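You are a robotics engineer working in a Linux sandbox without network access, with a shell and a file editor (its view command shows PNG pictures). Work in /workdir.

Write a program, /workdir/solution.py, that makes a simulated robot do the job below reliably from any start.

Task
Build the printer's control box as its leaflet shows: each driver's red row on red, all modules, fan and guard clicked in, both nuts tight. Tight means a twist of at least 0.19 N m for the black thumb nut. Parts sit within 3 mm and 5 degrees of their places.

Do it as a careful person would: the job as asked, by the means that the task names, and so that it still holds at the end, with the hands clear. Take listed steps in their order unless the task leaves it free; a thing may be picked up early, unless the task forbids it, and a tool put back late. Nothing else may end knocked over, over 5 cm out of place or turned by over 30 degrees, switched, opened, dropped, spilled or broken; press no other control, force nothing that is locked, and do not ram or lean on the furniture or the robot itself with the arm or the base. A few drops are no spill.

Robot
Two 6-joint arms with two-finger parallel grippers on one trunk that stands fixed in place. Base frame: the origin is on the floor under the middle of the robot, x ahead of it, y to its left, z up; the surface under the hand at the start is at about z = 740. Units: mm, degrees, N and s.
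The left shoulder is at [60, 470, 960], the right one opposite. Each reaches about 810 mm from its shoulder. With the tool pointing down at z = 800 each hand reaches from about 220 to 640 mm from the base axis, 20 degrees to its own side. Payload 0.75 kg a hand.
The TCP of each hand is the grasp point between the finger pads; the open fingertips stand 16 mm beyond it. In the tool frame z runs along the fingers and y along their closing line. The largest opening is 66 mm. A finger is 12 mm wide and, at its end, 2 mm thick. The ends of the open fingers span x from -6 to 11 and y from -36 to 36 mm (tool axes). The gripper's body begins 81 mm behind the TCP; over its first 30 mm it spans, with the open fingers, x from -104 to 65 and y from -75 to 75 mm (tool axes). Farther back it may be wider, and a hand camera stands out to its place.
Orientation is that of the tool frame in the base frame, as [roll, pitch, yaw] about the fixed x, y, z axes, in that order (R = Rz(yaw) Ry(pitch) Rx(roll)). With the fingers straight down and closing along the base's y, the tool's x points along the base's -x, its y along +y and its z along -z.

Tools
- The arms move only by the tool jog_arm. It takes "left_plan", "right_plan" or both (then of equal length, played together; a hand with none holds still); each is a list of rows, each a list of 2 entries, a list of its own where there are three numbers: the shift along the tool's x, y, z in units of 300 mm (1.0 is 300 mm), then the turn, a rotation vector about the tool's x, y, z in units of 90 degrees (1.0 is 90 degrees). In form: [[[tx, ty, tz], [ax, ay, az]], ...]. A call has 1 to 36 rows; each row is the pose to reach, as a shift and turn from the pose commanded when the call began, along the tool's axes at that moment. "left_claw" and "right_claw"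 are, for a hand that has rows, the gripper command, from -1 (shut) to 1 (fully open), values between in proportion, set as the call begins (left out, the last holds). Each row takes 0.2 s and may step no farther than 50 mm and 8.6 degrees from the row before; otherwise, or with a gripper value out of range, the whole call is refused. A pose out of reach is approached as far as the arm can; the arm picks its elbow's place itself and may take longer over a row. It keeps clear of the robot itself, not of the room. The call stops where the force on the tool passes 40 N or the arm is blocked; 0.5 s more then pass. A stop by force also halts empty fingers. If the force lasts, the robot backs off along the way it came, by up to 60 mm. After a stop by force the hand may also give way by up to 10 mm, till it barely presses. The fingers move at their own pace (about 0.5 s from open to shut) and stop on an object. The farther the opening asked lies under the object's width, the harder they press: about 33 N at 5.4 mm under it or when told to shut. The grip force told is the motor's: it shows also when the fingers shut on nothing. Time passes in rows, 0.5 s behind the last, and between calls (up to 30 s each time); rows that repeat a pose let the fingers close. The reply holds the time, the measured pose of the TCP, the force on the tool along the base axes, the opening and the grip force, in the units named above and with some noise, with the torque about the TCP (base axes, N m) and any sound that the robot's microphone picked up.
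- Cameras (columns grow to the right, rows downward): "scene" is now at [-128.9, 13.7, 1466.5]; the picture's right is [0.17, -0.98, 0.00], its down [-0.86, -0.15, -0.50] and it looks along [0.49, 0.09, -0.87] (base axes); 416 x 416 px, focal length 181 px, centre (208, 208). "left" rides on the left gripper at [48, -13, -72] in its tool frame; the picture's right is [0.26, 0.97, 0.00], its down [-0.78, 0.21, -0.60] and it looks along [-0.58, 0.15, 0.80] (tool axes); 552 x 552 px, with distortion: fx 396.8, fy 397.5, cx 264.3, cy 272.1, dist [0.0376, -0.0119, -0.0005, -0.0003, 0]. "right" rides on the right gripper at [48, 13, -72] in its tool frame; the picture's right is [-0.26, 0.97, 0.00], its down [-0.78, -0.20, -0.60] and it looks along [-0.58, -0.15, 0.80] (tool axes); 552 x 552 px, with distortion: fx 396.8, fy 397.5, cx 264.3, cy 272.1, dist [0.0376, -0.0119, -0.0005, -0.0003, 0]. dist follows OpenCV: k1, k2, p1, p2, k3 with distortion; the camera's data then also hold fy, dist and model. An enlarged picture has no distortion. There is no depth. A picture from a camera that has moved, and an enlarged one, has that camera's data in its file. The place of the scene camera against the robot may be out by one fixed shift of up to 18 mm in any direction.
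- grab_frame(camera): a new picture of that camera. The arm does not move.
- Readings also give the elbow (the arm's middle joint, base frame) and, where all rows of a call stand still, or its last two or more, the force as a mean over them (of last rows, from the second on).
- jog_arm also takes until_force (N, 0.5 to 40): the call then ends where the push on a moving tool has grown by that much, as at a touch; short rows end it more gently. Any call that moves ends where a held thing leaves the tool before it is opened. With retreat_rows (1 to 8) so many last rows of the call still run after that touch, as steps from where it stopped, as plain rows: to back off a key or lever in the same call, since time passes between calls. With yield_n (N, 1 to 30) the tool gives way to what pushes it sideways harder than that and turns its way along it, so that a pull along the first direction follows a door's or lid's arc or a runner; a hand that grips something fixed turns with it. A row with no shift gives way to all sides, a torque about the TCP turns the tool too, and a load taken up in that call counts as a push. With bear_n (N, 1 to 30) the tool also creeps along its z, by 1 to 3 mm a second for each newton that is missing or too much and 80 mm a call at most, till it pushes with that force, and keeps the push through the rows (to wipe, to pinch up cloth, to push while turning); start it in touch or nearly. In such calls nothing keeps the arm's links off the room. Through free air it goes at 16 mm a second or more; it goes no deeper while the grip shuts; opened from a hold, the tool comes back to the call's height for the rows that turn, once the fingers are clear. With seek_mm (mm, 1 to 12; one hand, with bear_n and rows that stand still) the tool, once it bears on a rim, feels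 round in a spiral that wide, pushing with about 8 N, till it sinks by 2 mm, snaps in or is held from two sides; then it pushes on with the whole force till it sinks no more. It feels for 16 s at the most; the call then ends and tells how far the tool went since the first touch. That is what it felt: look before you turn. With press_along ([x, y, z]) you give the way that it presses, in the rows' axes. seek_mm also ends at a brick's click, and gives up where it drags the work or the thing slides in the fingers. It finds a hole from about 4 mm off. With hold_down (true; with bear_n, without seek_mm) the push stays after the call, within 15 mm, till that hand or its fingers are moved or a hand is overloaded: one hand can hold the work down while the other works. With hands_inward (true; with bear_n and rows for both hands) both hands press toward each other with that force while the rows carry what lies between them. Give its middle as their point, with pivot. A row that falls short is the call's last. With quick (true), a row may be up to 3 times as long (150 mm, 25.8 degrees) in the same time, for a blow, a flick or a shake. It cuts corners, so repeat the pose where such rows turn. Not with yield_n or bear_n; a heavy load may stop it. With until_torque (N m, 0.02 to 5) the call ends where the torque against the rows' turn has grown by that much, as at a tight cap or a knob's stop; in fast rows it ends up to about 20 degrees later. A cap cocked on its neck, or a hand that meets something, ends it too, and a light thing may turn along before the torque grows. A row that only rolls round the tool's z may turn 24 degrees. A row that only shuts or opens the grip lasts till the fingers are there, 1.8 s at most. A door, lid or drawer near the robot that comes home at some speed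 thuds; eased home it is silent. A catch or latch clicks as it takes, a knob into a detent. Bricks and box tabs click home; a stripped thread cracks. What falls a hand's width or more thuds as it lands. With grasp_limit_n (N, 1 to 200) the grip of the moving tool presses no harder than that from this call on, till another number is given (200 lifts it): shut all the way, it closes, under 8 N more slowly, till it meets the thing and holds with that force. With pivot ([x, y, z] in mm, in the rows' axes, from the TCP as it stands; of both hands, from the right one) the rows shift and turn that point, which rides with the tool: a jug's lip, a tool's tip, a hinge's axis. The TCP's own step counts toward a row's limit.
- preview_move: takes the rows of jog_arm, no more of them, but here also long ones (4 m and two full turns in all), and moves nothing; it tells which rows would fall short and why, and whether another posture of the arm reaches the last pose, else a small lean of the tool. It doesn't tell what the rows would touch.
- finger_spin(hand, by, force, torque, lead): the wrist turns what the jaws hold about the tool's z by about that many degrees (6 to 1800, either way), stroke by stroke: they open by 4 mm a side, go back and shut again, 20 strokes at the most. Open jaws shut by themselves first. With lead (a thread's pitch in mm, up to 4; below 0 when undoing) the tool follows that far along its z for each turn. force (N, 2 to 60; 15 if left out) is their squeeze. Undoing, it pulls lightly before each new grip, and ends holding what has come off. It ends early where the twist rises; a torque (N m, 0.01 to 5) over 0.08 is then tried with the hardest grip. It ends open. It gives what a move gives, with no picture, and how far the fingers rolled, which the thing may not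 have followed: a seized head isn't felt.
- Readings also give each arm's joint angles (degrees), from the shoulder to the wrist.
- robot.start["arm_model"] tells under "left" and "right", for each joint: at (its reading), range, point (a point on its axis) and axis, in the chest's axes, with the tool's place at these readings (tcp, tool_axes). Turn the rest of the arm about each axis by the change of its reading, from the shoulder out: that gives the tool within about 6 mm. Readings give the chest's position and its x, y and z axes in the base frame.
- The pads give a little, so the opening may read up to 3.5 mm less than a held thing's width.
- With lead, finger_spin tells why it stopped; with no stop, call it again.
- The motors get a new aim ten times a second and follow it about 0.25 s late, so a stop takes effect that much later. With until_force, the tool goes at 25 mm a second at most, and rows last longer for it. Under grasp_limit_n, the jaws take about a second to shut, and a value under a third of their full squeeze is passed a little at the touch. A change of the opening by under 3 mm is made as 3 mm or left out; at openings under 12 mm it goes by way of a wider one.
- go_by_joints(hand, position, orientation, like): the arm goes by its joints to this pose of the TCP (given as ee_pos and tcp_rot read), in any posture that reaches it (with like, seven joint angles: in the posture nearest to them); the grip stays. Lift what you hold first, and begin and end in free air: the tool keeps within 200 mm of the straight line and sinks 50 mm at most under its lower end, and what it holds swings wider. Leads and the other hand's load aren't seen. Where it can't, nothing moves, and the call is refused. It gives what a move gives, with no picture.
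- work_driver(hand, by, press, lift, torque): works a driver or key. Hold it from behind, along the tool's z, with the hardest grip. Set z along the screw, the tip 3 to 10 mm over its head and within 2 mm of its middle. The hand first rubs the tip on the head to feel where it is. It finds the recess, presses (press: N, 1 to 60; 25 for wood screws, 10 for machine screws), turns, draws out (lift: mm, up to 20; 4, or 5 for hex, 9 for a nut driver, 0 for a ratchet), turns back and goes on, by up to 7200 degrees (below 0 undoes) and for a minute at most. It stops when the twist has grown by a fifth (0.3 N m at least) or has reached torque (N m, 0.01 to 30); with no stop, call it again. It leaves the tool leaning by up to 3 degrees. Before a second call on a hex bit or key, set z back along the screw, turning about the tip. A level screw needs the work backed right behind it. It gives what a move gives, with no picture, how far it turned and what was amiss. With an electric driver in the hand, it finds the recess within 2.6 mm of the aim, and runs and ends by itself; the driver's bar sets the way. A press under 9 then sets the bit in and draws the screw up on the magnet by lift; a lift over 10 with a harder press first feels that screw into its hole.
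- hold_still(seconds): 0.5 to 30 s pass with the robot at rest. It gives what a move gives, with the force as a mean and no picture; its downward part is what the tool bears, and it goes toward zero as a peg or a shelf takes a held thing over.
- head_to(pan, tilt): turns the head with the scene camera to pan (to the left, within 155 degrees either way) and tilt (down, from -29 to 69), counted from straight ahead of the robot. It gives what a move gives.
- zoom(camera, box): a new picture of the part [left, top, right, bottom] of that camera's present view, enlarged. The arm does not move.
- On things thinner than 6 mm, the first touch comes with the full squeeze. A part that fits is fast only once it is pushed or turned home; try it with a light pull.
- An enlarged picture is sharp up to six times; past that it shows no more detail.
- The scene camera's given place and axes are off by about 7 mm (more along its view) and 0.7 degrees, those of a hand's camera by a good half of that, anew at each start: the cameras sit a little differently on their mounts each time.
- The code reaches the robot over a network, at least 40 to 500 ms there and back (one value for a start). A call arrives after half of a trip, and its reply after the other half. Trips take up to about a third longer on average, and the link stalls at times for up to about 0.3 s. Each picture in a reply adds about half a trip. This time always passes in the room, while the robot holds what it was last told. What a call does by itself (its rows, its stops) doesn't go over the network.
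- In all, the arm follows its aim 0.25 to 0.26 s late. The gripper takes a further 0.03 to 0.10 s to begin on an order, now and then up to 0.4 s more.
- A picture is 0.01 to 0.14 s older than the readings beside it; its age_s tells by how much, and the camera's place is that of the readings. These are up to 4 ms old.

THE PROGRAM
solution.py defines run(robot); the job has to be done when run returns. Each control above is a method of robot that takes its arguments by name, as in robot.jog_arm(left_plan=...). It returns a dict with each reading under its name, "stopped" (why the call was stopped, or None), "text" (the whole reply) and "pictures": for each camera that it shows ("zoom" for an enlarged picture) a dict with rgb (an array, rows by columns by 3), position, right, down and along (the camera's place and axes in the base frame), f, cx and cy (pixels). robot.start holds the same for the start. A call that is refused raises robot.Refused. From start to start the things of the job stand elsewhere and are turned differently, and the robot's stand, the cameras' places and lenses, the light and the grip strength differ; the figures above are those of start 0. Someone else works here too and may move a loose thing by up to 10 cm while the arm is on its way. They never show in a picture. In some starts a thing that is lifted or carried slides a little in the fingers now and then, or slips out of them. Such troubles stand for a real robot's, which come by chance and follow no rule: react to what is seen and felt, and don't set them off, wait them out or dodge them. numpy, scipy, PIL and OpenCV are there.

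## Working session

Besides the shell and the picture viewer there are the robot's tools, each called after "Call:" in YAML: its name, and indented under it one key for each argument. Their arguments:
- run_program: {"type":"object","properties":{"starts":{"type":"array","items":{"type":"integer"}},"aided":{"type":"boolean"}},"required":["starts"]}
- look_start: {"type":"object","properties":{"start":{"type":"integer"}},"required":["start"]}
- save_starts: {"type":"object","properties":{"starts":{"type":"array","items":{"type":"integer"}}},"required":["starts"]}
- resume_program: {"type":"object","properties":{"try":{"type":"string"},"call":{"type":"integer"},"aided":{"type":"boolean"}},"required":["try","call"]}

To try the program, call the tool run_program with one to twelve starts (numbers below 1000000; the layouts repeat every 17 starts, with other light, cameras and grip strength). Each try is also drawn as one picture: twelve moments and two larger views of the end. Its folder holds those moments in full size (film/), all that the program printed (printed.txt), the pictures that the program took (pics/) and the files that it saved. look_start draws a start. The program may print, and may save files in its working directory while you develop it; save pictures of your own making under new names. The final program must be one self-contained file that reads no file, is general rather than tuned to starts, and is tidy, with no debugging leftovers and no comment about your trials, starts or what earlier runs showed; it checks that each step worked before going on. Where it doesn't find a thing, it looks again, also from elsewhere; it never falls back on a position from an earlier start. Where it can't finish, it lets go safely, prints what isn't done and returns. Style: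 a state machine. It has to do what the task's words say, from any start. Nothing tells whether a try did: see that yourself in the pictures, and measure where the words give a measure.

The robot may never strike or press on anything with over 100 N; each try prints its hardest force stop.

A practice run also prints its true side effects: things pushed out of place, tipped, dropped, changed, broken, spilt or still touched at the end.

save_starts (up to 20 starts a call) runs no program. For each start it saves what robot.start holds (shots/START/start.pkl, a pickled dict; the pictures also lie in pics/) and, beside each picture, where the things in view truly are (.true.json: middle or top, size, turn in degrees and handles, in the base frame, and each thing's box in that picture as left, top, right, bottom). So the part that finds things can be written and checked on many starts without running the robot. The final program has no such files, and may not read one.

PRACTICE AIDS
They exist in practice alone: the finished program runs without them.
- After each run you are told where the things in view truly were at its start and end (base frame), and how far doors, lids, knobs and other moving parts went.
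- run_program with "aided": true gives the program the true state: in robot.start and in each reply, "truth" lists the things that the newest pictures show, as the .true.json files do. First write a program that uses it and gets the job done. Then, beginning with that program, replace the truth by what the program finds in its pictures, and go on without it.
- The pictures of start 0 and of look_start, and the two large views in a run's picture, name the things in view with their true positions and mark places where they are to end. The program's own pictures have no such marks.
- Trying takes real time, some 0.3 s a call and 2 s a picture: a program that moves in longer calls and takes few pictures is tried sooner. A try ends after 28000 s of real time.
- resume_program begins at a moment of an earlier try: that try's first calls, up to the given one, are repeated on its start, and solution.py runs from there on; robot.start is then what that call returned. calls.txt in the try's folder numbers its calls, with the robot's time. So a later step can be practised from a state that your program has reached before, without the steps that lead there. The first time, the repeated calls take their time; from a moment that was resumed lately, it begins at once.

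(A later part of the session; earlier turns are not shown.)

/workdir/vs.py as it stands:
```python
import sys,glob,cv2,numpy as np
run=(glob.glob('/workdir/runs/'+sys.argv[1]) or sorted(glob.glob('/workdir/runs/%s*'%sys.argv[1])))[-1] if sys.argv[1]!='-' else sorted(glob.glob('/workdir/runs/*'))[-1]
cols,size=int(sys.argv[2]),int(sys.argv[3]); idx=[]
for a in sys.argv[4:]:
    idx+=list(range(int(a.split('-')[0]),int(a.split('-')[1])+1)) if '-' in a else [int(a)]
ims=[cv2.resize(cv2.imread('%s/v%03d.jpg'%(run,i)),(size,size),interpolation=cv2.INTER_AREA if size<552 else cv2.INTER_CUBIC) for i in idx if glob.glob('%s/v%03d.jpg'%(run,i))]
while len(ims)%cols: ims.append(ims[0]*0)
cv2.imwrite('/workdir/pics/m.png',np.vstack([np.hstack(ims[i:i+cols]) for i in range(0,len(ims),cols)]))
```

```bash
cd /workdir; grep -v "look" runs/064_start113/log.txt | cut -c1-170 | awk '/^--|TROUBLE|</' | tr '\n' '|' | cut -c1-2500; echo; grep -A14 feel_down runs/064_start113/log.txt | cut -c1-150; head -12 runs/064_start113/log.txt | cut -c1-150
```

```text
-- approach left sleeve r tilt 54 stage |-- choose left sleeve  @5s|-- approach left sleeve r tilt 51 stage |-- grasp left sleeve  |-- carry left sleeve  |-- offer left sleeve  |-- lower left sleeve  |-- release left sleeve  |-- choose left sleeve  @37s|-- approach left sleeve l tilt 12  |-- grasp left sleeve  |-- carry left sleeve  |-- offer left sleeve  |-- enter left sleeve  |-- lower left sleeve  |-- release left sleeve  |-- choose left sleeve  @111s|-- approach right sleeve r tilt 30  |-- grasp right sleeve  |-- carry right sleeve  |-- offer right sleeve  |-- enter right sleeve  |-- lower right sleeve  |-- release right sleeve  |-- choose right sleeve  @201s|-- preview hood  |-- approach hood l tilt 6  |-- grasp hood  |-- carry hood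  |-- offer hood  |-- enter hood  |-- lower hood  |-- release hood  |-- choose hood  @284s|-- approach left nut r tilt 18 stage |-- grasp left nut  |TROUBLE left nut: it is not seen in the fingers|-- recover left nut  |-- set_down left nut  |-- carry left nut  |-- offer left nut  |-- feel_down left nut  |-- release left nut  |-- choose left nut  @327s|-- approach left nut r tilt 9 stage |-- grasp left nut  |-- carry left nut  |-- offer left nut  |-- lower left nut  |-- release left nut  |-- choose left nut  @364s|-- approach left nut l tilt 0  |-- grasp left nut  |-- carry left nut  |-- offer left nut  |-- screw left nut  |

-- feel_down left nut  
 c599 r slide [ 0.58  3.75 -4.  ] proud [-0.29 -5.79 19.76] F[-14.  -7.   4.] gap 24.6/30
 c600 r slide [ 0.12  2.32 -4.  ] proud [ 0.14 -3.3  15.57] F[-14.  -7.   3.] gap 24.6/31
 c601 r slide [-0.05  1.32 -4.  ] proud [ 0.25 -2.09 11.66] F[-12.  -7.   4.] gap 24.6/30
 c602 r slide [-0.1   0.84 -4.  ] proud [-0.29 -0.45  7.15] F[-7. -4.  3.] gap 24.6/30
 c603 r slide [ 0.12  0.18 -4.  ] proud [-1.05  0.02  2.96] F[-11.  -6.   4.] gap 24.6/30
 c604 r slide [ 0.42 -0.01 -4.  ] proud [-0.72  0.26 -0.25] F[-12.  -6.   5.] gap 24.6/30
 c605 r slide [ 0.29 -0.1  -4.  ] proud [ 0.68  0.72 -0.47] F[-13.  -7.   7.] gap 24.6/30
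-- release left nut  
 c606 r rest  proud [ 1.55  1.73 -0.09] F[10.  5.  0.] gap 24.6/30
 c607 r claw 39.4 proud [ 1.09  0.07 -1.59] F[10.  6. -1.] gap 39.7/0
 c608 r move err [ 0.13 -0.44 -0.16  0.2  -0.23 -0.4 ] F[ 3.  2. -7.] gap 39.7/0
== state choose at call 608
-- choose left nut  @327s
== state approach at call 608
== state approach at call 464
-- approach left sleeve r tilt 54 stage 
 c465 r move err [ 1.47 -1.53 -1.52  0.1   0.04 -0.27] F[-12.  -7.   2.] gap 26.9/0
   v0 c466 look doubt 20 share 0.76 moved [-3.79 -3.46  0.35  0.07  0.41 -0.78] 0.4s
== state choose at call 466
-- choose left sleeve  @5s
== state approach at call 466
-- approach left sleeve r tilt 51 stage 
 c467 r move err [ 0.02 -0.24 -1.7  -0.08  0.3   0.16] F[ 1. -1. -8.] gap 26.9/0
   v1 c468 look doubt 20 share 0.72 moved [-0.23  0.13  0.65  0.01  0.45 -0.03] 0.3s
 c469 r move err [-0.21  0.71  0.98 -0.18 -0.09 -0.18] F[-16. -11.   4.] gap 26.9/0
   v2 c470 look doubt 3 share 0.78 moved [ 1.16  0.36 -0.22  0.05  0.36 -0.17] 0.1s
```

```bash
cd /workdir; ./B; rm -rf src_065; cp -r src src_065; df -h /workdir | tail -1; du -sh runs
```

```text
/dev/vda        252G  5.6G   76G   7% /
3.8G	runs
```

Call:
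run_program:
  starts: [117,118,119,120,121,122,123,124,125,126,127,128]

```text
start 117: the program ran to its end; ended at 2109 s after 1064 calls; force stops 0; side effects: none; picture: runs/065_start117/film.png
truly, at the start (base frame, mm): steel base plate middle [461.0, 99.0, 775.0], turned -96.0 degrees; main board middle [372.0, 330.0, 766.0], turned -69.0 degrees; vented hood middle [649.0, 369.0, 772.0], turned -101.0 degrees; spacer sleeve middle [612.0, -34.0, 766.0], turned 91.0 degrees; motor driver middle [473.0, -129.0, 761.0], turned -111.0 degrees; motor driver middle [459.0, -167.0, 761.0], turned -111.0 degrees; motor driver middle [445.0, -204.0, 761.0], turned -111.0 degrees; motor driver middle [402.0, -188.0, 761.0], turned -111.0 degrees; radio module middle [445.0, -76.0, 757.0], turned -111.0 degrees; heat sink middle [430.0, -113.0, 758.0], turned -111.0 degrees; heater relay middle [416.0, -150.0, 759.0], turned -111.0 degrees; terminal block middle [402.0, -59.0, 759.0], turned -111.0 degrees; terminal block middle [387.0, -96.0, 759.0], turned -111.0 degrees; red blade fuse middle [373.0, -134.0, 760.0], turned -111.0 degrees; yellow blade fuse middle [359.0, -171.0, 760.0], turned -111.0 degrees; cooling fan middle [653.0, 208.0, 750.0], turned -111.0 degrees
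truly, at the end (base frame, mm): steel base plate middle [298.0, 106.0, 775.0], turned -93.0 degrees; main board middle [298.0, 107.0, 770.0], turned -93.0 degrees; vented hood middle [298.0, 107.0, 780.0], turned -93.0 degrees; spacer sleeve middle [304.0, 185.0, 780.0], turned 153.0 degrees; radio module middle [300.0, 148.0, 769.0], turned -93.0 degrees; heat sink middle [298.0, 107.0, 771.0], turned -93.0 degrees; terminal block middle [260.0, 171.0, 772.0], turned -93.0 degrees; terminal block middle [258.0, 139.0, 772.0], turned -94.0 degrees; cooling fan middle [298.0, 107.0, 813.0], turned -93.0 degrees; fan guard middle [298.0, 107.0, 821.0], turned -93.0 degrees; black thumb nut middle [293.0, 26.0, 810.0], turned 86.0 degrees; black thumb nut middle [303.0, 186.0, 810.0], turned 124.0 degrees; poppy pane middle [434.0, -430.0, 792.0], turned -90.0 degrees; poppy pane middle [470.0, -430.0, 792.0], turned -90.0 degrees; poppy pane middle [506.0, -430.0, 792.0], turned -90.0 degrees; board rest middle [372.0, 330.0, 747.0], turned -69.0 degrees
c1064 The control box is built.
done 2340s

start 118: the program ran to its end; ended at 2066 s after 946 calls; force stops 0; side effects: none; picture: runs/065_start118/film.png
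truly, at the start (base frame, mm): steel base plate middle [452.0, 62.0, 775.0], turned -91.0 degrees; main board middle [437.0, 329.0, 766.0], turned -72.0 degrees; vented hood middle [648.0, 360.0, 772.0], turned -77.0 degrees; spacer sleeve middle [610.0, -23.0, 766.0], turned 92.0 degrees; spacer sleeve middle [612.0, -75.0, 766.0], turned 92.0 degrees; motor driver middle [540.0, -211.0, 761.0], turned -87.0 degrees; motor driver middle [542.0, -250.0, 761.0], turned -87.0 degrees; motor driver middle [496.0, -253.0, 761.0], turned -87.0 degrees; heater relay middle [494.0, -213.0, 759.0], turned -87.0 degrees; terminal block middle [443.0, -136.0, 759.0], turned -87.0 degrees; terminal block middle [446.0, -176.0, 759.0], turned -87.0 degrees; red blade fuse middle [448.0, -216.0, 760.0], turned -87.0 degrees; yellow blade fuse middle [450.0, -256.0, 760.0], turned -87.0 degrees; cooling fan middle [628.0, 172.0, 750.0], turned -109.0 degrees; fan guard middle [583.0, 51.0, 745.0], turned -99.0 degrees; black thumb nut middle [603.0, -179.0, 747.0], turned 63.0 degrees
truly, at the end (base frame, mm): steel base plate middle [286.0, 38.0, 775.0], turned -86.0 degrees; main board middle [286.0, 37.0, 770.0], turned -86.0 degrees; vented hood middle [286.0, 39.0, 780.0], turned -86.0 degrees; spacer sleeve middle [281.0, 118.0, 780.0], turned 120.0 degrees; spacer sleeve middle [292.0, -41.0, 780.0], turned 174.0 degrees; terminal block middle [240.0, 96.0, 772.0], turned -85.0 degrees; terminal block middle [242.0, 64.0, 772.0], turned -86.0 degrees; cooling fan middle [286.0, 39.0, 813.0], turned -177.0 degrees; fan guard middle [286.0, 39.0, 821.0], turned -87.0 degrees; black thumb nut middle [292.0, -42.0, 810.0], turned 67.0 degrees; black thumb nut middle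 [281.0, 118.0, 810.0], turned 104.0 degrees; poppy pane middle [434.0, -430.0, 792.0], turned -90.0 degrees; poppy pane middle [470.0, -430.0, 792.0], turned -90.0 degrees; poppy pane middle [506.0, -430.0, 792.0], turned -90.0 degrees; lantern base middle [485.0, -590.0, 760.0], turned -90.0 degrees; board rest middle [437.0, 329.0, 747.0], turned -72.0 degrees
c946 The control box is built.
done 2304s

start 119: the program ran to its end; ended at 2280 s after 1142 calls; force stops 1, the hardest at 40 N; side effects: none; picture: runs/065_start119/film.png
truly, at the start (base frame, mm): steel base plate middle [487.0, 72.0, 775.0], turned -87.0 degrees; main board middle [472.0, 343.0, 766.0], turned -94.0 degrees; vented hood middle [635.0, 305.0, 772.0], turned -86.0 degrees; spacer sleeve middle [614.0, -47.0, 766.0], turned 107.0 degrees; motor driver middle [478.0, -81.0, 761.0], turned -69.0 degrees; motor driver middle [492.0, -118.0, 761.0], turned -69.0 degrees; motor driver middle [507.0, -155.0, 761.0], turned -69.0 degrees; motor driver middle [521.0, -193.0, 761.0], turned -69.0 degrees; motor driver middle [478.0, -209.0, 761.0], turned -69.0 degrees; radio module middle [435.0, -97.0, 757.0], turned -69.0 degrees; heat sink middle [449.0, -135.0, 758.0], turned -69.0 degrees; heater relay middle [464.0, -172.0, 759.0], turned -69.0 degrees; terminal block middle [392.0, -114.0, 759.0], turned -69.0 degrees; terminal block middle [406.0, -151.0, 759.0], turned -69.0 degrees; red blade fuse middle [421.0, -188.0, 760.0], turned -69.0 degrees; yellow blade fuse middle [435.0, -226.0, 760.0], turned -69.0 degrees
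truly, at the end (base frame, mm): steel base plate middle [288.0, 24.0, 775.0], turned -90.0 degrees; main board middle [288.0, 23.0, 770.0], turned -90.0 degrees; vented hood middle [287.0, 25.0, 780.0], turned -90.0 degrees; spacer sleeve middle [288.0, 104.0, 780.0], turned 140.0 degrees; radio module middle [288.0, 65.0, 769.0], turned -90.0 degrees; terminal block middle [246.0, 85.0, 772.0], turned -90.0 degrees; cooling fan middle [287.0, 25.0, 813.0], turned -91.0 degrees; fan guard middle [287.0, 25.0, 821.0], turned -1.0 degrees; black thumb nut middle [287.0, -56.0, 810.0], turned 78.0 degrees; poppy pane middle [434.0, -430.0, 792.0], turned -90.0 degrees; poppy pane middle [470.0, -430.0, 792.0], turned -90.0 degrees; poppy pane middle [506.0, -430.0, 792.0], turned -90.0 degrees; lantern base middle [485.0, -590.0, 760.0], turned -90.0 degrees; folded yellow t-shirt middle [382.0, 785.0, 771.0], turned -89.0 degrees; panel rack middle [485.0, -430.0, 750.0], turned -90.0 degrees; poppy pane middle [537.0, -430.0, 792.0], turned -90.0 degrees
c84 main board: the left arm was stopped in row 8 (left hand): the held thing left the tool; the commanded pose is now the measured one
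c970 right nut: the right arm was stopped in row 4 (right hand): the force on the tool passed its limit at 40 N (the readings are from after the stop); the commanded pose is now the measured one
c1142 The control box is built.
done 2488s

start 120: the program ran to its end; ended at 1973 s after 927 calls; force stops 0; side effects: none; picture: runs/065_start120/film.png
truly, at the start (base frame, mm): steel base plate middle [476.0, 78.0, 775.0], turned -82.0 degrees; main board middle [401.0, 328.0, 766.0], turned -122.0 degrees; vented hood middle [681.0, 307.0, 772.0], turned -99.0 degrees; spacer sleeve middle [629.0, -37.0, 766.0], turned 77.0 degrees; spacer sleeve middle [617.0, -87.0, 766.0], turned 77.0 degrees; motor driver middle [455.0, -81.0, 761.0], turned -59.0 degrees; motor driver middle [496.0, -150.0, 761.0], turned -59.0 degrees; motor driver middle [516.0, -184.0, 761.0], turned -59.0 degrees; motor driver middle [477.0, -208.0, 761.0], turned -59.0 degrees; radio module middle [415.0, -105.0, 757.0], turned -59.0 degrees; heat sink middle [436.0, -139.0, 758.0], turned -59.0 degrees; heater relay middle [456.0, -173.0, 759.0], turned -59.0 degrees; terminal block middle [376.0, -128.0, 759.0], turned -59.0 degrees; terminal block middle [396.0, -163.0, 759.0], turned -59.0 degrees; red blade fuse middle [417.0, -197.0, 760.0], turned -59.0 degrees; yellow blade fuse middle [437.0, -231.0, 760.0], turned -59.0 degrees
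truly, at the end (base frame, mm): steel base plate middle [293.0, 54.0, 775.0], turned -86.0 degrees; main board middle [293.0, 54.0, 770.0], turned -85.0 degrees; vented hood middle [292.0, 54.0, 780.0], turned -86.0 degrees; spacer sleeve middle [288.0, 135.0, 780.0], turned 106.0 degrees; motor driver middle [330.0, 115.0, 774.0], turned -86.0 degrees; radio module middle [289.0, 96.0, 769.0], turned -85.0 degrees; heat sink middle [293.0, 54.0, 771.0], turned -85.0 degrees; terminal block middle [246.0, 112.0, 772.0], turned -85.0 degrees; cooling fan middle [292.0, 54.0, 813.0], turned -86.0 degrees; fan guard middle [292.0, 54.0, 821.0], turned -85.0 degrees; black thumb nut middle [299.0, -25.0, 810.0], turned 83.0 degrees; black thumb nut middle [287.0, 134.0, 810.0], turned 148.0 degrees; poppy pane middle [434.0, -430.0, 792.0], turned -90.0 degrees; poppy pane middle [470.0, -430.0, 792.0], turned -90.0 degrees; poppy pane middle [506.0, -430.0, 792.0], turned -90.0 degrees; lantern base middle [485.0, -590.0, 760.0], turned -90.0 degrees
c927 The control box is built.
done 2206s

start 121: the program ran to its end; ended at 1858 s after 969 calls; force stops 0; side effects: none; picture: runs/065_start121/film.png
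truly, at the start (base frame, mm): steel base plate middle [450.0, 79.0, 775.0], turned -88.0 degrees; main board middle [448.0, 350.0, 766.0], turned -95.0 degrees; vented hood middle [627.0, 304.0, 772.0], turned -90.0 degrees; spacer sleeve middle [633.0, -17.0, 766.0], turned 89.0 degrees; spacer sleeve middle [632.0, -69.0, 766.0], turned 89.0 degrees; motor driver middle [503.0, -100.0, 761.0], turned -81.0 degrees; motor driver middle [516.0, -179.0, 761.0], turned -81.0 degrees; motor driver middle [523.0, -218.0, 761.0], turned -81.0 degrees; motor driver middle [478.0, -226.0, 761.0], turned -81.0 degrees; radio module middle [458.0, -107.0, 757.0], turned -81.0 degrees; heat sink middle [464.0, -147.0, 758.0], turned -81.0 degrees; heater relay middle [471.0, -186.0, 759.0], turned -81.0 degrees; terminal block middle [413.0, -115.0, 759.0], turned -81.0 degrees; terminal block middle [419.0, -154.0, 759.0], turned -81.0 degrees; red blade fuse middle [426.0, -194.0, 760.0], turned -81.0 degrees; yellow blade fuse middle [432.0, -233.0, 760.0], turned -81.0 degrees
truly, at the end (base frame, mm): steel base plate middle [303.0, 48.0, 775.0], turned -84.0 degrees; main board middle [303.0, 47.0, 770.0], turned -84.0 degrees; vented hood middle [303.0, 48.0, 780.0], turned -84.0 degrees; spacer sleeve middle [294.0, 127.0, 780.0], turned 116.0 degrees; spacer sleeve middle [311.0, -31.0, 780.0], turned 174.0 degrees; terminal block middle [254.0, 104.0, 772.0], turned -83.0 degrees; terminal block middle [258.0, 72.0, 772.0], turned -83.0 degrees; red blade fuse middle [265.0, 12.0, 772.0], turned -84.0 degrees; cooling fan middle [303.0, 48.0, 813.0], turned -84.0 degrees; fan guard middle [303.0, 48.0, 821.0], turned 95.0 degrees; black thumb nut middle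 [295.0, 127.0, 810.0], turned 126.0 degrees; black thumb nut middle [311.0, -32.0, 810.0], turned 128.0 degrees; poppy pane middle [434.0, -430.0, 792.0], turned -90.0 degrees; poppy pane middle [470.0, -430.0, 792.0], turned -90.0 degrees; poppy pane middle [506.0, -430.0, 792.0], turned -90.0 degrees; lantern base middle [485.0, -590.0, 760.0], turned -90.0 degrees
c969 The control box is built.
done 2149s

start 122: the program ran to its end; ended at 1878 s after 873 calls; force stops 0; side effects: none; picture: runs/065_start122/film.png
truly, at the start (base frame, mm): steel base plate middle [448.0, 73.0, 775.0], turned -100.0 degrees; main board middle [360.0, 321.0, 766.0], turned -87.0 degrees; vented hood middle [694.0, 314.0, 772.0], turned -99.0 degrees; spacer sleeve middle [574.0, -34.0, 766.0], turned 94.0 degrees; motor driver middle [426.0, -91.0, 761.0], turned -81.0 degrees; motor driver middle [432.0, -130.0, 761.0], turned -81.0 degrees; motor driver middle [438.0, -170.0, 761.0], turned -81.0 degrees; motor driver middle [445.0, -209.0, 761.0], turned -81.0 degrees; motor driver middle [399.0, -216.0, 761.0], turned -81.0 degrees; radio module middle [380.0, -98.0, 757.0], turned -81.0 degrees; heat sink middle [387.0, -137.0, 758.0], turned -81.0 degrees; heater relay middle [393.0, -177.0, 759.0], turned -81.0 degrees; terminal block middle [335.0, -105.0, 759.0], turned -81.0 degrees; terminal block middle [341.0, -145.0, 759.0], turned -81.0 degrees; red blade fuse middle [348.0, -184.0, 760.0], turned -81.0 degrees; yellow blade fuse middle [354.0, -224.0, 760.0], turned -81.0 degrees
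truly, at the end (base frame, mm): steel base plate middle [299.0, 76.0, 775.0], turned -90.0 degrees; main board middle [300.0, 75.0, 770.0], turned -90.0 degrees; vented hood middle [299.0, 76.0, 780.0], turned -90.0 degrees; spacer sleeve middle [300.0, 155.0, 780.0], turned 140.0 degrees; motor driver middle [341.0, 133.0, 774.0], turned -89.0 degrees; motor driver middle [341.0, 104.0, 774.0], turned -90.0 degrees; radio module middle [299.0, 117.0, 769.0], turned -90.0 degrees; heat sink middle [300.0, 75.0, 771.0], turned -90.0 degrees; cooling fan middle [299.0, 76.0, 813.0], turned 179.0 degrees; fan guard middle [299.0, 76.0, 821.0], turned -91.0 degrees; black thumb nut middle [300.0, 156.0, 810.0], turned 124.0 degrees; black thumb nut middle [299.0, -4.0, 810.0], turned 116.0 degrees; poppy pane middle [434.0, -430.0, 792.0], turned -90.0 degrees; poppy pane middle [470.0, -430.0, 792.0], turned -90.0 degrees; board rest middle [360.0, 321.0, 747.0], turned -87.0 degrees; poppy pane middle [506.0, -430.0, 792.0], turned -90.0 degrees
c873 The control box is built.
done 2144s

start 123: the program ran to its end; ended at 1242 s after 654 calls; force stops 0; side effects: none; picture: runs/065_start123/film.png
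truly, at the start (base frame, mm): steel base plate middle [455.0, 71.0, 775.0], turned -95.0 degrees; main board middle [421.0, 303.0, 766.0], turned -89.0 degrees; vented hood middle [665.0, 334.0, 772.0], turned -72.0 degrees; spacer sleeve middle [597.0, -40.0, 766.0], turned 107.0 degrees; motor driver middle [512.0, -172.0, 761.0], turned -100.0 degrees; motor driver middle [505.0, -212.0, 761.0], turned -100.0 degrees; motor driver middle [498.0, -251.0, 761.0], turned -100.0 degrees; motor driver middle [453.0, -243.0, 761.0], turned -100.0 degrees; radio module middle [473.0, -125.0, 757.0], turned -100.0 degrees; heat sink middle [466.0, -164.0, 758.0], turned -100.0 degrees; heater relay middle [459.0, -204.0, 759.0], turned -100.0 degrees; terminal block middle [428.0, -117.0, 759.0], turned -100.0 degrees; terminal block middle [421.0, -156.0, 759.0], turned -100.0 degrees; red blade fuse middle [414.0, -196.0, 760.0], turned -100.0 degrees; yellow blade fuse middle [407.0, -235.0, 760.0], turned -100.0 degrees; cooling fan middle [639.0, 115.0, 750.0], turned -114.0 degrees
truly, at the end (base frame, mm): steel base plate middle [311.0, 52.0, 775.0], turned -89.0 degrees; main board middle [311.0, 51.0, 770.0], turned -89.0 degrees; vented hood middle [665.0, 334.0, 772.0], turned -72.0 degrees; spacer sleeve middle [310.0, 132.0, 780.0], turned 145.0 degrees; heat sink middle [311.0, 51.0, 771.0], turned -89.0 degrees; cooling fan middle [639.0, 115.0, 750.0], turned -114.0 degrees; fan guard middle [597.0, 30.0, 745.0], turned -88.0 degrees; poppy pane middle [434.0, -430.0, 792.0], turned -90.0 degrees; poppy pane middle [470.0, -430.0, 792.0], turned -90.0 degrees; poppy pane middle [506.0, -430.0, 792.0], turned -90.0 degrees; lantern base middle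 [485.0, -590.0, 760.0], turned -90.0 degrees; folded yellow t-shirt middle [382.0, 785.0, 771.0], turned -89.0 degrees; panel rack middle [485.0, -430.0, 750.0], turned -90.0 degrees; poppy pane middle [537.0, -430.0, 792.0], turned -90.0 degrees; board rest middle [421.0, 303.0, 747.0], turned -89.0 degrees
c81 main board: the left arm was stopped in row 7 (left hand): the held thing left the tool; the commanded pose is now the measured one
c652 Giving up: the right sleeve is lost.
c654 Not done: right sleeve, hood, left nut, right nut, fan, fan guard.
done 1488s

start 124: the program ran to its end; ended at 2195 s after 977 calls; force stops 0; side effects: none; picture: runs/065_start124/film.png
truly, at the start (base frame, mm): steel base plate middle [471.0, 76.0, 775.0], turned -96.0 degrees; main board middle [455.0, 333.0, 766.0], turned -91.0 degrees; vented hood middle [642.0, 315.0, 772.0], turned -90.0 degrees; spacer sleeve middle [608.0, -30.0, 766.0], turned 107.0 degrees; motor driver middle [530.0, -77.0, 761.0], turned -88.0 degrees; motor driver middle [531.0, -117.0, 761.0], turned -88.0 degrees; motor driver middle [534.0, -197.0, 761.0], turned -88.0 degrees; motor driver middle [488.0, -199.0, 761.0], turned -88.0 degrees; radio module middle [484.0, -79.0, 757.0], turned -88.0 degrees; heat sink middle [485.0, -119.0, 758.0], turned -88.0 degrees; heater relay middle [487.0, -159.0, 759.0], turned -88.0 degrees; terminal block middle [438.0, -80.0, 759.0], turned -88.0 degrees; terminal block middle [439.0, -120.0, 759.0], turned -88.0 degrees; red blade fuse middle [441.0, -160.0, 760.0], turned -88.0 degrees; yellow blade fuse middle [442.0, -200.0, 760.0], turned -88.0 degrees; cooling fan middle [607.0, 137.0, 750.0], turned -109.0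 degrees
truly, at the end (base frame, mm): steel base plate middle [282.0, 78.0, 775.0], turned -96.0 degrees; main board middle [282.0, 78.0, 770.0], turned -96.0 degrees; vented hood middle [282.0, 77.0, 780.0], turned -97.0 degrees; spacer sleeve middle [291.0, 158.0, 780.0], turned 152.0 degrees; radio module middle [286.0, 119.0, 769.0], turned -96.0 degrees; heat sink middle [282.0, 78.0, 771.0], turned -95.0 degrees; terminal block middle [246.0, 144.0, 772.0], turned -94.0 degrees; terminal block middle [243.0, 112.0, 772.0], turned -96.0 degrees; cooling fan middle [282.0, 77.0, 813.0], turned -95.0 degrees; fan guard middle [282.0, 77.0, 821.0], turned -5.0 degrees; black thumb nut middle [273.0, -1.0, 810.0], turned 127.0 degrees; black thumb nut middle [291.0, 158.0, 810.0], turned 117.0 degrees; poppy pane middle [433.0, -430.0, 792.0], turned -90.0 degrees; poppy pane middle [469.0, -430.0, 792.0], turned -90.0 degrees; poppy pane middle [505.0, -430.0, 792.0], turned -90.0 degrees; lantern base middle [485.0, -590.0, 760.0], turned -90.0 degrees
c977 The control box is built.
done 2299s

start 125: the program ran to its end; ended at 508 s after 248 calls; force stops 1, the hardest at 40 N; side effects: none; picture: runs/065_start125/film.png
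truly, at the start (base frame, mm): steel base plate middle [448.0, 78.0, 775.0], turned -97.0 degrees; main board middle [499.0, 356.0, 766.0], turned -93.0 degrees; vented hood middle [685.0, 329.0, 772.0], turned -75.0 degrees; spacer sleeve middle [619.0, -53.0, 766.0], turned 79.0 degrees; motor driver middle [462.0, -115.0, 761.0], turned -64.0 degrees; motor driver middle [479.0, -151.0, 761.0], turned -64.0 degrees; motor driver middle [497.0, -187.0, 761.0], turned -64.0 degrees; motor driver middle [514.0, -223.0, 761.0], turned -64.0 degrees; motor driver middle [473.0, -243.0, 761.0], turned -64.0 degrees; radio module middle [420.0, -135.0, 757.0], turned -64.0 degrees; heat sink middle [438.0, -171.0, 758.0], turned -64.0 degrees; heater relay middle [455.0, -207.0, 759.0], turned -64.0 degrees; terminal block middle [396.0, -192.0, 759.0], turned -64.0 degrees; red blade fuse middle [414.0, -228.0, 760.0], turned -64.0 degrees; yellow blade fuse middle [431.0, -264.0, 760.0], turned -64.0 degrees; cooling fan middle [574.0, 142.0, 750.0], turned -103.0 degrees
truly, at the end (base frame, mm): steel base plate middle [303.0, 62.0, 775.0], turned -94.0 degrees; main board middle [304.0, 62.0, 770.0], turned -94.0 degrees; vented hood middle [685.0, 329.0, 772.0], turned -75.0 degrees; spacer sleeve middle [619.0, -53.0, 766.0], turned 79.0 degrees; spacer sleeve middle [609.0, -104.0, 766.0], turned 79.0 degrees; motor driver middle [349.0, 117.0, 774.0], turned -93.0 degrees; motor driver middle [347.0, 88.0, 774.0], turned -93.0 degrees; motor driver middle [345.0, -1.0, 832.0], turned -95.0 degrees; motor driver middle [299.0, 4.0, 832.0], turned -98.0 degrees; radio module middle [310.0, 123.0, 828.0], turned -95.0 degrees; heat sink middle [306.0,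 84.0, 829.0], turned -96.0 degrees; heater relay middle [302.0, 44.0, 830.0], turned -95.0 degrees; terminal block middle [264.0, 128.0, 830.0], turned -95.0 degrees; terminal block middle [260.0, 88.0, 830.0], turned -95.0 degrees; red blade fuse middle [252.0, 48.0, 831.0], turned -95.0 degrees; yellow blade fuse middle [252.0, 8.0, 830.0], turned -95.0 degrees
c201 Giving up: the main board is nowhere to be seen.
c241 driver 3: the right arm was stopped in row 20 (right hand): the force on the tool passed its limit at 40 N (the readings are from after the stop) (hand on the other arm); the commanded pose is now the measured one
c248 Not done: driver 3, driver 4, driver 5, heater relay, heat sink, radio module, yellow fuse, red fuse, left terminal block, right terminal block, left sleeve, right sleeve, hood, left nut, right nut, fan, fan guard.
done 687s

start 126: the program ran to its end; ended at 2266 s after 915 calls; force stops 0; side effects: none; picture: runs/065_start126/film.png
truly, at the start (base frame, mm): steel base plate middle [481.0, 65.0, 775.0], turned -95.0 degrees; main board middle [435.0, 359.0, 766.0], turned -105.0 degrees; vented hood middle [690.0, 342.0, 772.0], turned -87.0 degrees; spacer sleeve middle [638.0, -21.0, 766.0], turned 68.0 degrees; spacer sleeve middle [618.0, -70.0, 766.0], turned 68.0 degrees; motor driver middle [496.0, -127.0, 761.0], turned -111.0 degrees; motor driver middle [481.0, -165.0, 761.0], turned -111.0 degrees; motor driver middle [467.0, -202.0, 761.0], turned -111.0 degrees; motor driver middle [453.0, -240.0, 761.0], turned -111.0 degrees; motor driver middle [410.0, -223.0, 761.0], turned -111.0 degrees; radio module middle [453.0, -111.0, 757.0], turned -111.0 degrees; heat sink middle [438.0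, -148.0, 758.0], turned -111.0 degrees; heater relay middle [424.0, -186.0, 759.0], turned -111.0 degrees; terminal block middle [410.0, -95.0, 759.0], turned -111.0 degrees; terminal block middle [395.0, -132.0, 759.0], turned -111.0 degrees; red blade fuse middle [381.0, -169.0, 760.0], turned -111.0 degrees
truly, at the end (base frame, mm): steel base plate middle [290.0, 66.0, 775.0], turned -93.0 degrees; main board middle [290.0, 65.0, 770.0], turned -93.0 degrees; vented hood middle [290.0, 65.0, 780.0], turned -94.0 degrees; spacer sleeve middle [295.0, 145.0, 780.0], turned 114.0 degrees; spacer sleeve middle [285.0, -14.0, 780.0], turned 146.0 degrees; radio module middle [292.0, 106.0, 769.0], turned -93.0 degrees; terminal block middle [251.0, 129.0, 772.0], turned -93.0 degrees; terminal block middle [250.0, 97.0, 772.0], turned -94.0 degrees; cooling fan middle [290.0, 65.0, 813.0], turned 176.0 degrees; fan guard middle [290.0, 65.0, 821.0], turned -3.0 degrees; black thumb nut middle [285.0, -14.0, 810.0], turned 64.0 degrees; black thumb nut middle [295.0, 145.0, 810.0], turned 151.0 degrees; poppy pane middle [434.0, -430.0, 792.0], turned -90.0 degrees; poppy pane middle [470.0, -430.0, 792.0], turned -90.0 degrees; poppy pane middle [506.0, -430.0, 792.0], turned -90.0 degrees; lantern base middle [485.0, -590.0, 760.0], turned -90.0 degrees
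c915 The control box is built.
done 2314s

start 127: the program ran to its end; ended at 2127 s after 965 calls; force stops 0; side effects: none; picture: runs/065_start127/film.png
truly, at the start (base frame, mm): steel base plate middle [485.0, 76.0, 775.0], turned -86.0 degrees; main board middle [428.0, 322.0, 766.0], turned -108.0 degrees; vented hood middle [642.0, 315.0, 772.0], turned -90.0 degrees; spacer sleeve middle [643.0, -45.0, 766.0], turned 62.0 degrees; spacer sleeve middle [618.0, -90.0, 766.0], turned 62.0 degrees; motor driver middle [386.0, -79.0, 761.0], turned -84.0 degrees; motor driver middle [390.0, -118.0, 761.0], turned -84.0 degrees; motor driver middle [394.0, -158.0, 761.0], turned -84.0 degrees; motor driver middle [398.0, -198.0, 761.0], turned -84.0 degrees; motor driver middle [352.0, -203.0, 761.0], turned -84.0 degrees; radio module middle [340.0, -83.0, 757.0], turned -84.0 degrees; heat sink middle [344.0, -123.0, 758.0], turned -84.0 degrees; heater relay middle [348.0, -163.0, 759.0], turned -84.0 degrees; terminal block middle [294.0, -88.0, 759.0], turned -84.0 degrees; terminal block middle [298.0, -128.0, 759.0], turned -84.0 degrees; red blade fuse middle [302.0, -168.0, 760.0], turned -84.0 degrees
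truly, at the end (base frame, mm): steel base plate middle [298.0, 72.0, 775.0], turned -86.0 degrees; main board middle [299.0, 72.0, 770.0], turned -86.0 degrees; vented hood middle [298.0, 72.0, 780.0], turned -87.0 degrees; spacer sleeve middle [294.0, 151.0, 780.0], turned 106.0 degrees; motor driver middle [336.0, 132.0, 774.0], turned -86.0 degrees; motor driver middle [338.0, 104.0, 774.0], turned -85.0 degrees; motor driver middle [340.0, 75.0, 774.0], turned -86.0 degrees; radio module middle [296.0, 113.0, 769.0], turned -86.0 degrees; heat sink middle [299.0, 72.0, 771.0], turned -86.0 degrees; heater relay middle [302.0, 30.0, 771.0], turned -85.0 degrees; terminal block middle [252.0, 130.0, 772.0], turned -86.0 degrees; terminal block middle [255.0, 98.0, 772.0], turned -86.0 degrees; red blade fuse middle [259.0, 39.0, 772.0], turned -86.0 degrees; cooling fan middle [298.0, 72.0, 813.0], turned -177.0 degrees; fan guard middle [298.0, 72.0, 821.0], turned -177.0 degrees; black thumb nut middle [304.0, -8.0, 810.0], turned 136.0 degrees
c965 The control box is built.
done 2327s

start 128: the program ran to its end; ended at 1864 s after 967 calls; force stops 0; side effects: none; picture: runs/065_start128/film.png
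truly, at the start (base frame, mm): steel base plate middle [466.0, 96.0, 775.0], turned -89.0 degrees; main board middle [467.0, 319.0, 766.0], turned -104.0 degrees; vented hood middle [642.0, 315.0, 772.0], turned -90.0 degrees; spacer sleeve middle [582.0, 0.0, 766.0], turned 87.0 degrees; motor driver middle [432.0, -108.0, 761.0], turned -59.0 degrees; motor driver middle [453.0, -142.0, 761.0], turned -59.0 degrees; motor driver middle [473.0, -177.0, 761.0], turned -59.0 degrees; motor driver middle [494.0, -211.0, 761.0], turned -59.0 degrees; motor driver middle [455.0, -235.0, 761.0], turned -59.0 degrees; radio module middle [393.0, -132.0, 757.0], turned -59.0 degrees; heat sink middle [413.0, -166.0, 758.0], turned -59.0 degrees; heater relay middle [434.0, -201.0, 759.0], turned -59.0 degrees; red blade fuse middle [395.0, -224.0, 760.0], turned -59.0 degrees; yellow blade fuse middle [416.0, -259.0, 760.0], turned -59.0 degrees; cooling fan middle [683.0, 126.0, 750.0], turned -98.0 degrees; fan guard middle [597.0, 82.0, 745.0], turned -94.0 degrees
truly, at the end (base frame, mm): steel base plate middle [293.0, 56.0, 775.0], turned -91.0 degrees; main board middle [293.0, 55.0, 770.0], turned -91.0 degrees; vented hood middle [292.0, 57.0, 780.0], turned -91.0 degrees; spacer sleeve middle [295.0, 136.0, 780.0], turned 29.0 degrees; motor driver middle [335.0, 113.0, 774.0], turned -91.0 degrees; cooling fan middle [292.0, 57.0, 813.0], turned -91.0 degrees; fan guard middle [689.0, 68.0, 745.0], turned -78.0 degrees; black thumb nut middle [294.0, 136.0, 810.0], turned 115.0 degrees; black thumb nut middle [291.0, -24.0, 810.0], turned 63.0 degrees; poppy pane middle [433.0, -430.0, 792.0], turned -90.0 degrees; poppy pane middle [469.0, -430.0,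 792.0], turned -90.0 degrees; poppy pane middle [505.0, -430.0, 792.0], turned -90.0 degrees; lantern base middle [485.0, -590.0, 760.0], turned -90.0 degrees; panel rack middle [485.0, -430.0, 750.0], turned -90.0 degrees; poppy pane middle [537.0, -430.0, 792.0], turned -90.0 degrees; folded yellow t-shirt middle [382.0, 785.0, 771.0], turned -89.0 degrees
c963 Giving up: the fan guard is out of reach.
c967 Not done: fan guard.
done 2125s
```

```bash
cd /workdir; awk '/-- approach driver 3/{f=1} f' runs/065_start125/log.txt | cut -c1-190 | head -60
```

```text
-- approach driver 3 r tilt 12  
 c166 r move err [ 1.94 -0.17  0.2   0.39 -0.32  0.1 ] F[3. 1. 5.] gap 28.8/0
   v55 c167 look doubt 20 share 0.74 moved [ 0.31  0.11 -0.1  -0.18 -0.16 -0.05] 0.3s
 c168 r move err [ 0.54  0.99  1.02 -0.05  0.21  0.62] F[-13.  -9.   2.] gap 28.8/0
   v56 c169 look doubt 3 share 0.72 moved [-0.19 -0.1  -0.15 -0.26 -0.03  0.06] 0.2s
-- grasp driver 3  
 c170 r slide [  1.6    4.87 -12.2 ] F[-14.  -7.   4.] gap 28.8/0
 c171 r slide [ 0.94  2.65 -7.13] F[-12.  -7.   4.] gap 28.8/0
 c172 r slide [ 1.55  1.77 -4.33] F[-15.  -8.   4.] gap 28.8/0
 c173 r rest  F[ 9.  4. -0.] gap 14.2/33
 c174 r move err [-2.32 -1.73 -6.44 -0.34  0.59 -0.37] F[ -1.  -1. -11.] gap 13.9/33
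   v57 c175 look_in_hand doubt 2 share 0.75 moved [ 0.14 -0.14  1.15  0.11  0.16 -0.28] 0.2s
-- carry driver 3  
 c176 r move err [-1.46 -1.4  -0.03 -0.32 -0.29  0.2 ] proud [18.45  3.19 76.47] F[-4. -5.  0.] gap 13.9/33
   v58 c177 look_in_hand doubt 2 share 0.72 moved [ 0.18 -0.11  1.08  0.14 -0.11 -0.17] 0.3s
   v59 c177 look doubt 10 share 0.05 moved [10.24 -2.45 -0.27 -0.01  0.01 -1.55] 0.4s
== state search at call 177
-- search driver 3  
 c178 r move err [-0.21 -0.94 -2.06  0.62 -0.26  0.09] F[-6.  4. -8.] gap 13.9/33
   <179 grab_frame> taken
   search merit 0.24 (array([305.92,  47.73, 759.6 ]), -94, 0) 0.7s
 c188 l move err [-1.26 -0.67  0.35  0.01  0.21 -0.01] F[-6. 11. -3.] gap 66.0/0
   v60 c189 search doubt 5 share 0.15 moved [-2.37 -0.02  2.57  1.17 -0.75 -0.5 ] 0.1s
   v61 c189 search doubt 5 share 0.12 moved [-0.77  0.6   2.15  1.59 -0.18 -0.12] 0.2s
   v62 c189 search doubt 5 share 0.06 moved [-0.99  0.62  3.24  1.91 -0.44  0.17] 0.1s
   v63 c189 search doubt 5 share 0.05 moved [ 0.47 -2.74 -0.09  2.35 -2.37 -0.22] 0.1s
   v64 c189 search doubt 5 share 0.08 moved [ 0.88 -0.05 -1.48 -0.72  0.3  -0.25] 0.1s
   v65 c189 search doubt 5 share 0.07 moved [ 0.31  0.48  0.33 -0.7  -0.6   0.56] 0.2s
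   search merit 0.20 (array([329.75,  45.66, 787.44]), -93, 1) 1.5s
 c190 l move err [-0.29 -0.2   0.86  0.02 -0.01 -0.05] F[-6. 10. -3.] gap 66.0/0
   v66 c191 search doubt 5 share 0.16 moved [ 0.38 -0.11  0.85 -1.62 -4.    1.28] 0.2s
   v67 c191 search doubt 5 share 0.14 moved [ 1.06  0.96 -0.59  1.61 -3.27  0.31] 0.2s
   v68 c191 search doubt 5 share 0.07 moved [-0.48  0.39  4.04 -1.6   1.57 -0.55] 0.1s
   v69 c191 search doubt 5 share 0.09 moved [ 0.92 -0.93 -2.31 -1.49 -0.7  -0.97] 0.1s
   v70 c191 search doubt 5 share 0.04 moved [ 0.03 -1.97 -0.66  0.33  2.51 -1.18] 0.2s
   v71 c191 search doubt 5 share 0.08 moved [ 0.   -0.53 -1.23  2.29 -1.6   0.63] 0.1s
   search merit 0.21 (array([325.62,  65.02, 792.68]), -95, 4) 1.9s
 c192 l move err [ 0.95 -1.03  0.1   0.14 -0.04 -0.13] F[-1.  6.  2.] gap 66.0/0
   v72 c193 search doubt 5 share 0.10 moved [ 2.56 -1.07 -0.31 -0.28 -0.02 -0.07] 0.0s
   v73 c193 search doubt 5 share 0.02 moved [-0.05 -1.73 -0.76 -1.16  1.13  1.45] 0.2s
   v74 c193 search doubt 5 share 0.11 moved [ 1.17  2.97  1.28 -0.02 -2.29  2.03] 0.0s
   v75 c193 search doubt 5 share 0.10 moved [ 0.3  -0.38 -0.63  0.99  0.47 -1.3 ] 0.1s
   v76 c193 search doubt 5 share 0.09 moved [ 1.05  0.53  0.19 -0.58 -0.65  0.47] 0.1s
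   v77 c193 search doubt 5 share 0.05 moved [-0.08 -0.5   0.93 -1.61  0.46 -0.74] 0.1s
   search merit 0.14 (array([ 334.15, -366.14,  848.18]), -101, 1) 1.1s
 c194 l move err [-1.49  0.34 -3.06  0.22  0.59 -0.05] F[ 7. -6. -1.] gap 66.0/0
   v78 c195 search doubt 5 share 0.07 moved [-2.46  0.41  1.22 -0.86  0.51 -0.51] 0.1s
   v79 c195 search doubt 5 share 0.09 moved [ 2.35  0.22 -1.17  3.36  0.51 -0.01] 0.1s
   v80 c195 search doubt 5 share 0.08 moved [-1.12 -0.74  0.61  2.    0.91  2.25] 0.1s
   v81 c195 search doubt 5 share 0.04 moved [ 0.21  0.57  1.21 -0.22  0.71 -0.64] 0.1s
   v82 c195 search doubt 5 share 0.04 moved [ 1.49 -1.35 -0.61 -0.8   1.04  0.46] 0.1s
   v83 c195 search doubt 5 share 0.04 moved [ 0.6   0.32  0.55 -1.22  0.03  0.45] 0.2s
   search merit 0.12 (array([456.52, 274.57, 829.97]), -99, 2) 1.4s
 c196 l move err [-2.01  2.92 -1.59  0.48  0.09  0.07] F[-10.  10.  -2.] gap 66.0/0
   v84 c197 search doubt 5 share 0.12 moved [-0.4   0.34  0.33  0.24 -1.09 -0.81] 0.1s
   v85 c197 search doubt 5 share 0.07 moved [-1.27 -0.46  1.82  3.27 -0.62 -0.32] 0.1s
   v86 c197 search doubt 5 share 0.17 moved [-3.8   1.97  2.74  2.    0.47  1.5 ] 0.2s
   v87 c197 search doubt 5 share 0.20 moved [ 2.3  -1.79 -0.16 -0.77 -0.41 -0.76] 0.2s
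   v88 c197 search doubt 5 share 0.15 moved [-1.17  2.13  1.53  2.1  -0.89  1.01] 0.0s
   v89 c197 search doubt 5 share 0.10 moved [ 0.71  0.16 -0.24 -1.39  0.46 -0.61] 0.0s
```

View /workdir/runs/065_start125/film.png

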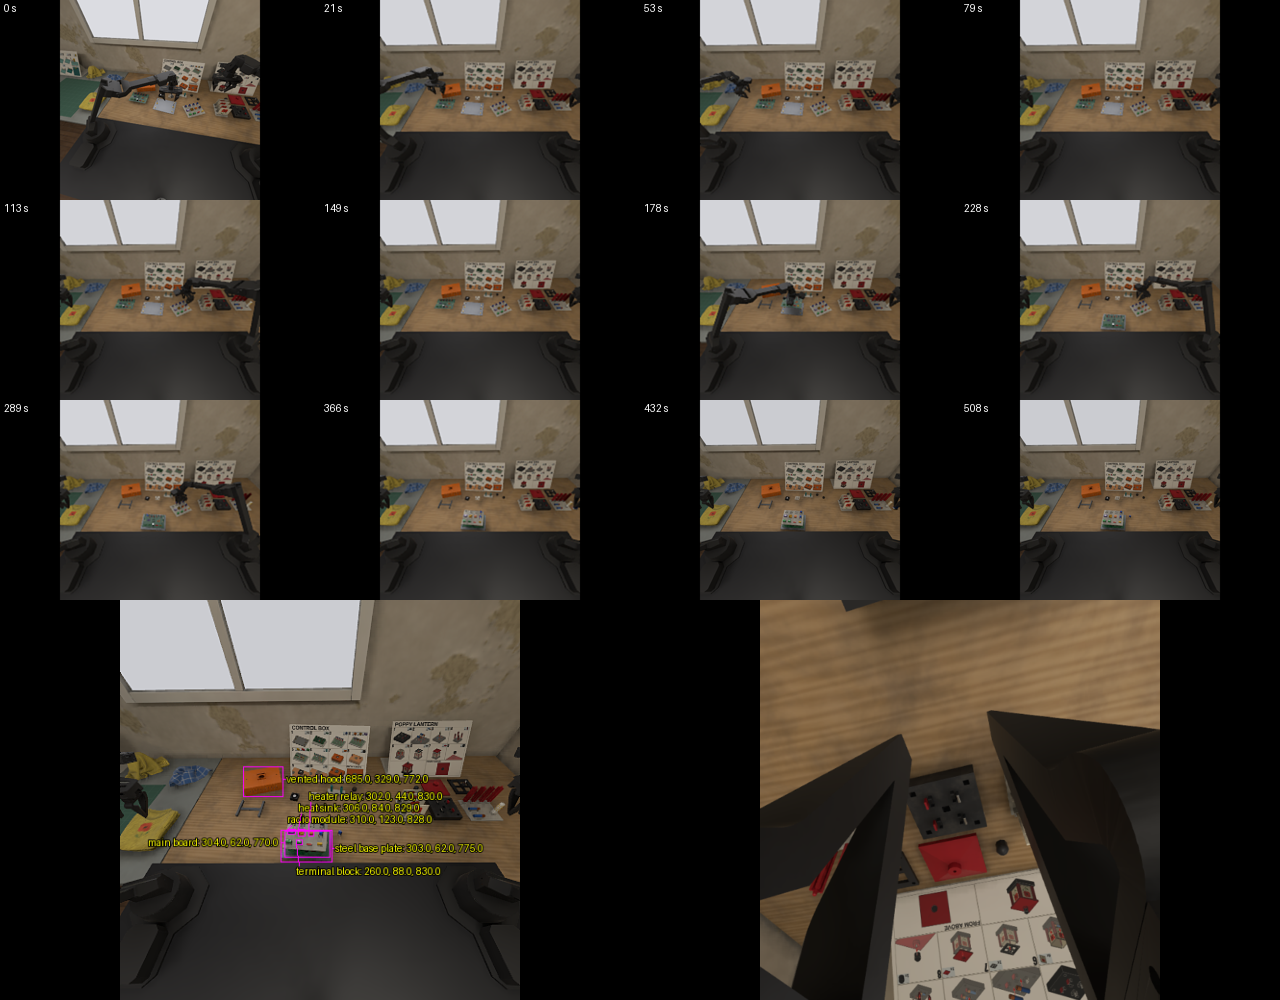

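```bash
cd /workdir; python vs.py 065_start125 2 552 56 57 58 49; grep -n -i "holder" src/c_models.py; grep -h -A5 -- "-- grasp \(driver\|heat\|radio\|.*fuse\|.*terminal\)" runs/06[25]*/log.txt | grep " move " | awk '{print}' | sed 's/.*err \[\([^]]*\)\] F\[\([^]]*\)\].*/\1 \2/' | awk '{print $3,$9}' | sort -n | head -8
```

```text
13:HOLDER_TOP, STRIP_TOP = 8.0, 6.0
94:        self.in_holder = np.array([(slot % 4 - 1.5) * 40, (1 - slot // 4) * 46, rest])
128:def holder_shape():
129:    shape = Shape().box(0, 0, 166.7, 131.2, 0, HOLDER_TOP, GREY)
131:        x, y, top = module.in_holder
133:            shape.box(x + offset, y, module.socket[0] + 0.7, module.socket[1] + 0.7, HOLDER_TOP, top, GREY)
-6.44 -11.
-2.96 -7.
-2.74 -7.
-2.68 -8.
-2.6 -8.
-2.6 -9.
-2.36 -8.
-2.3 -9.
```

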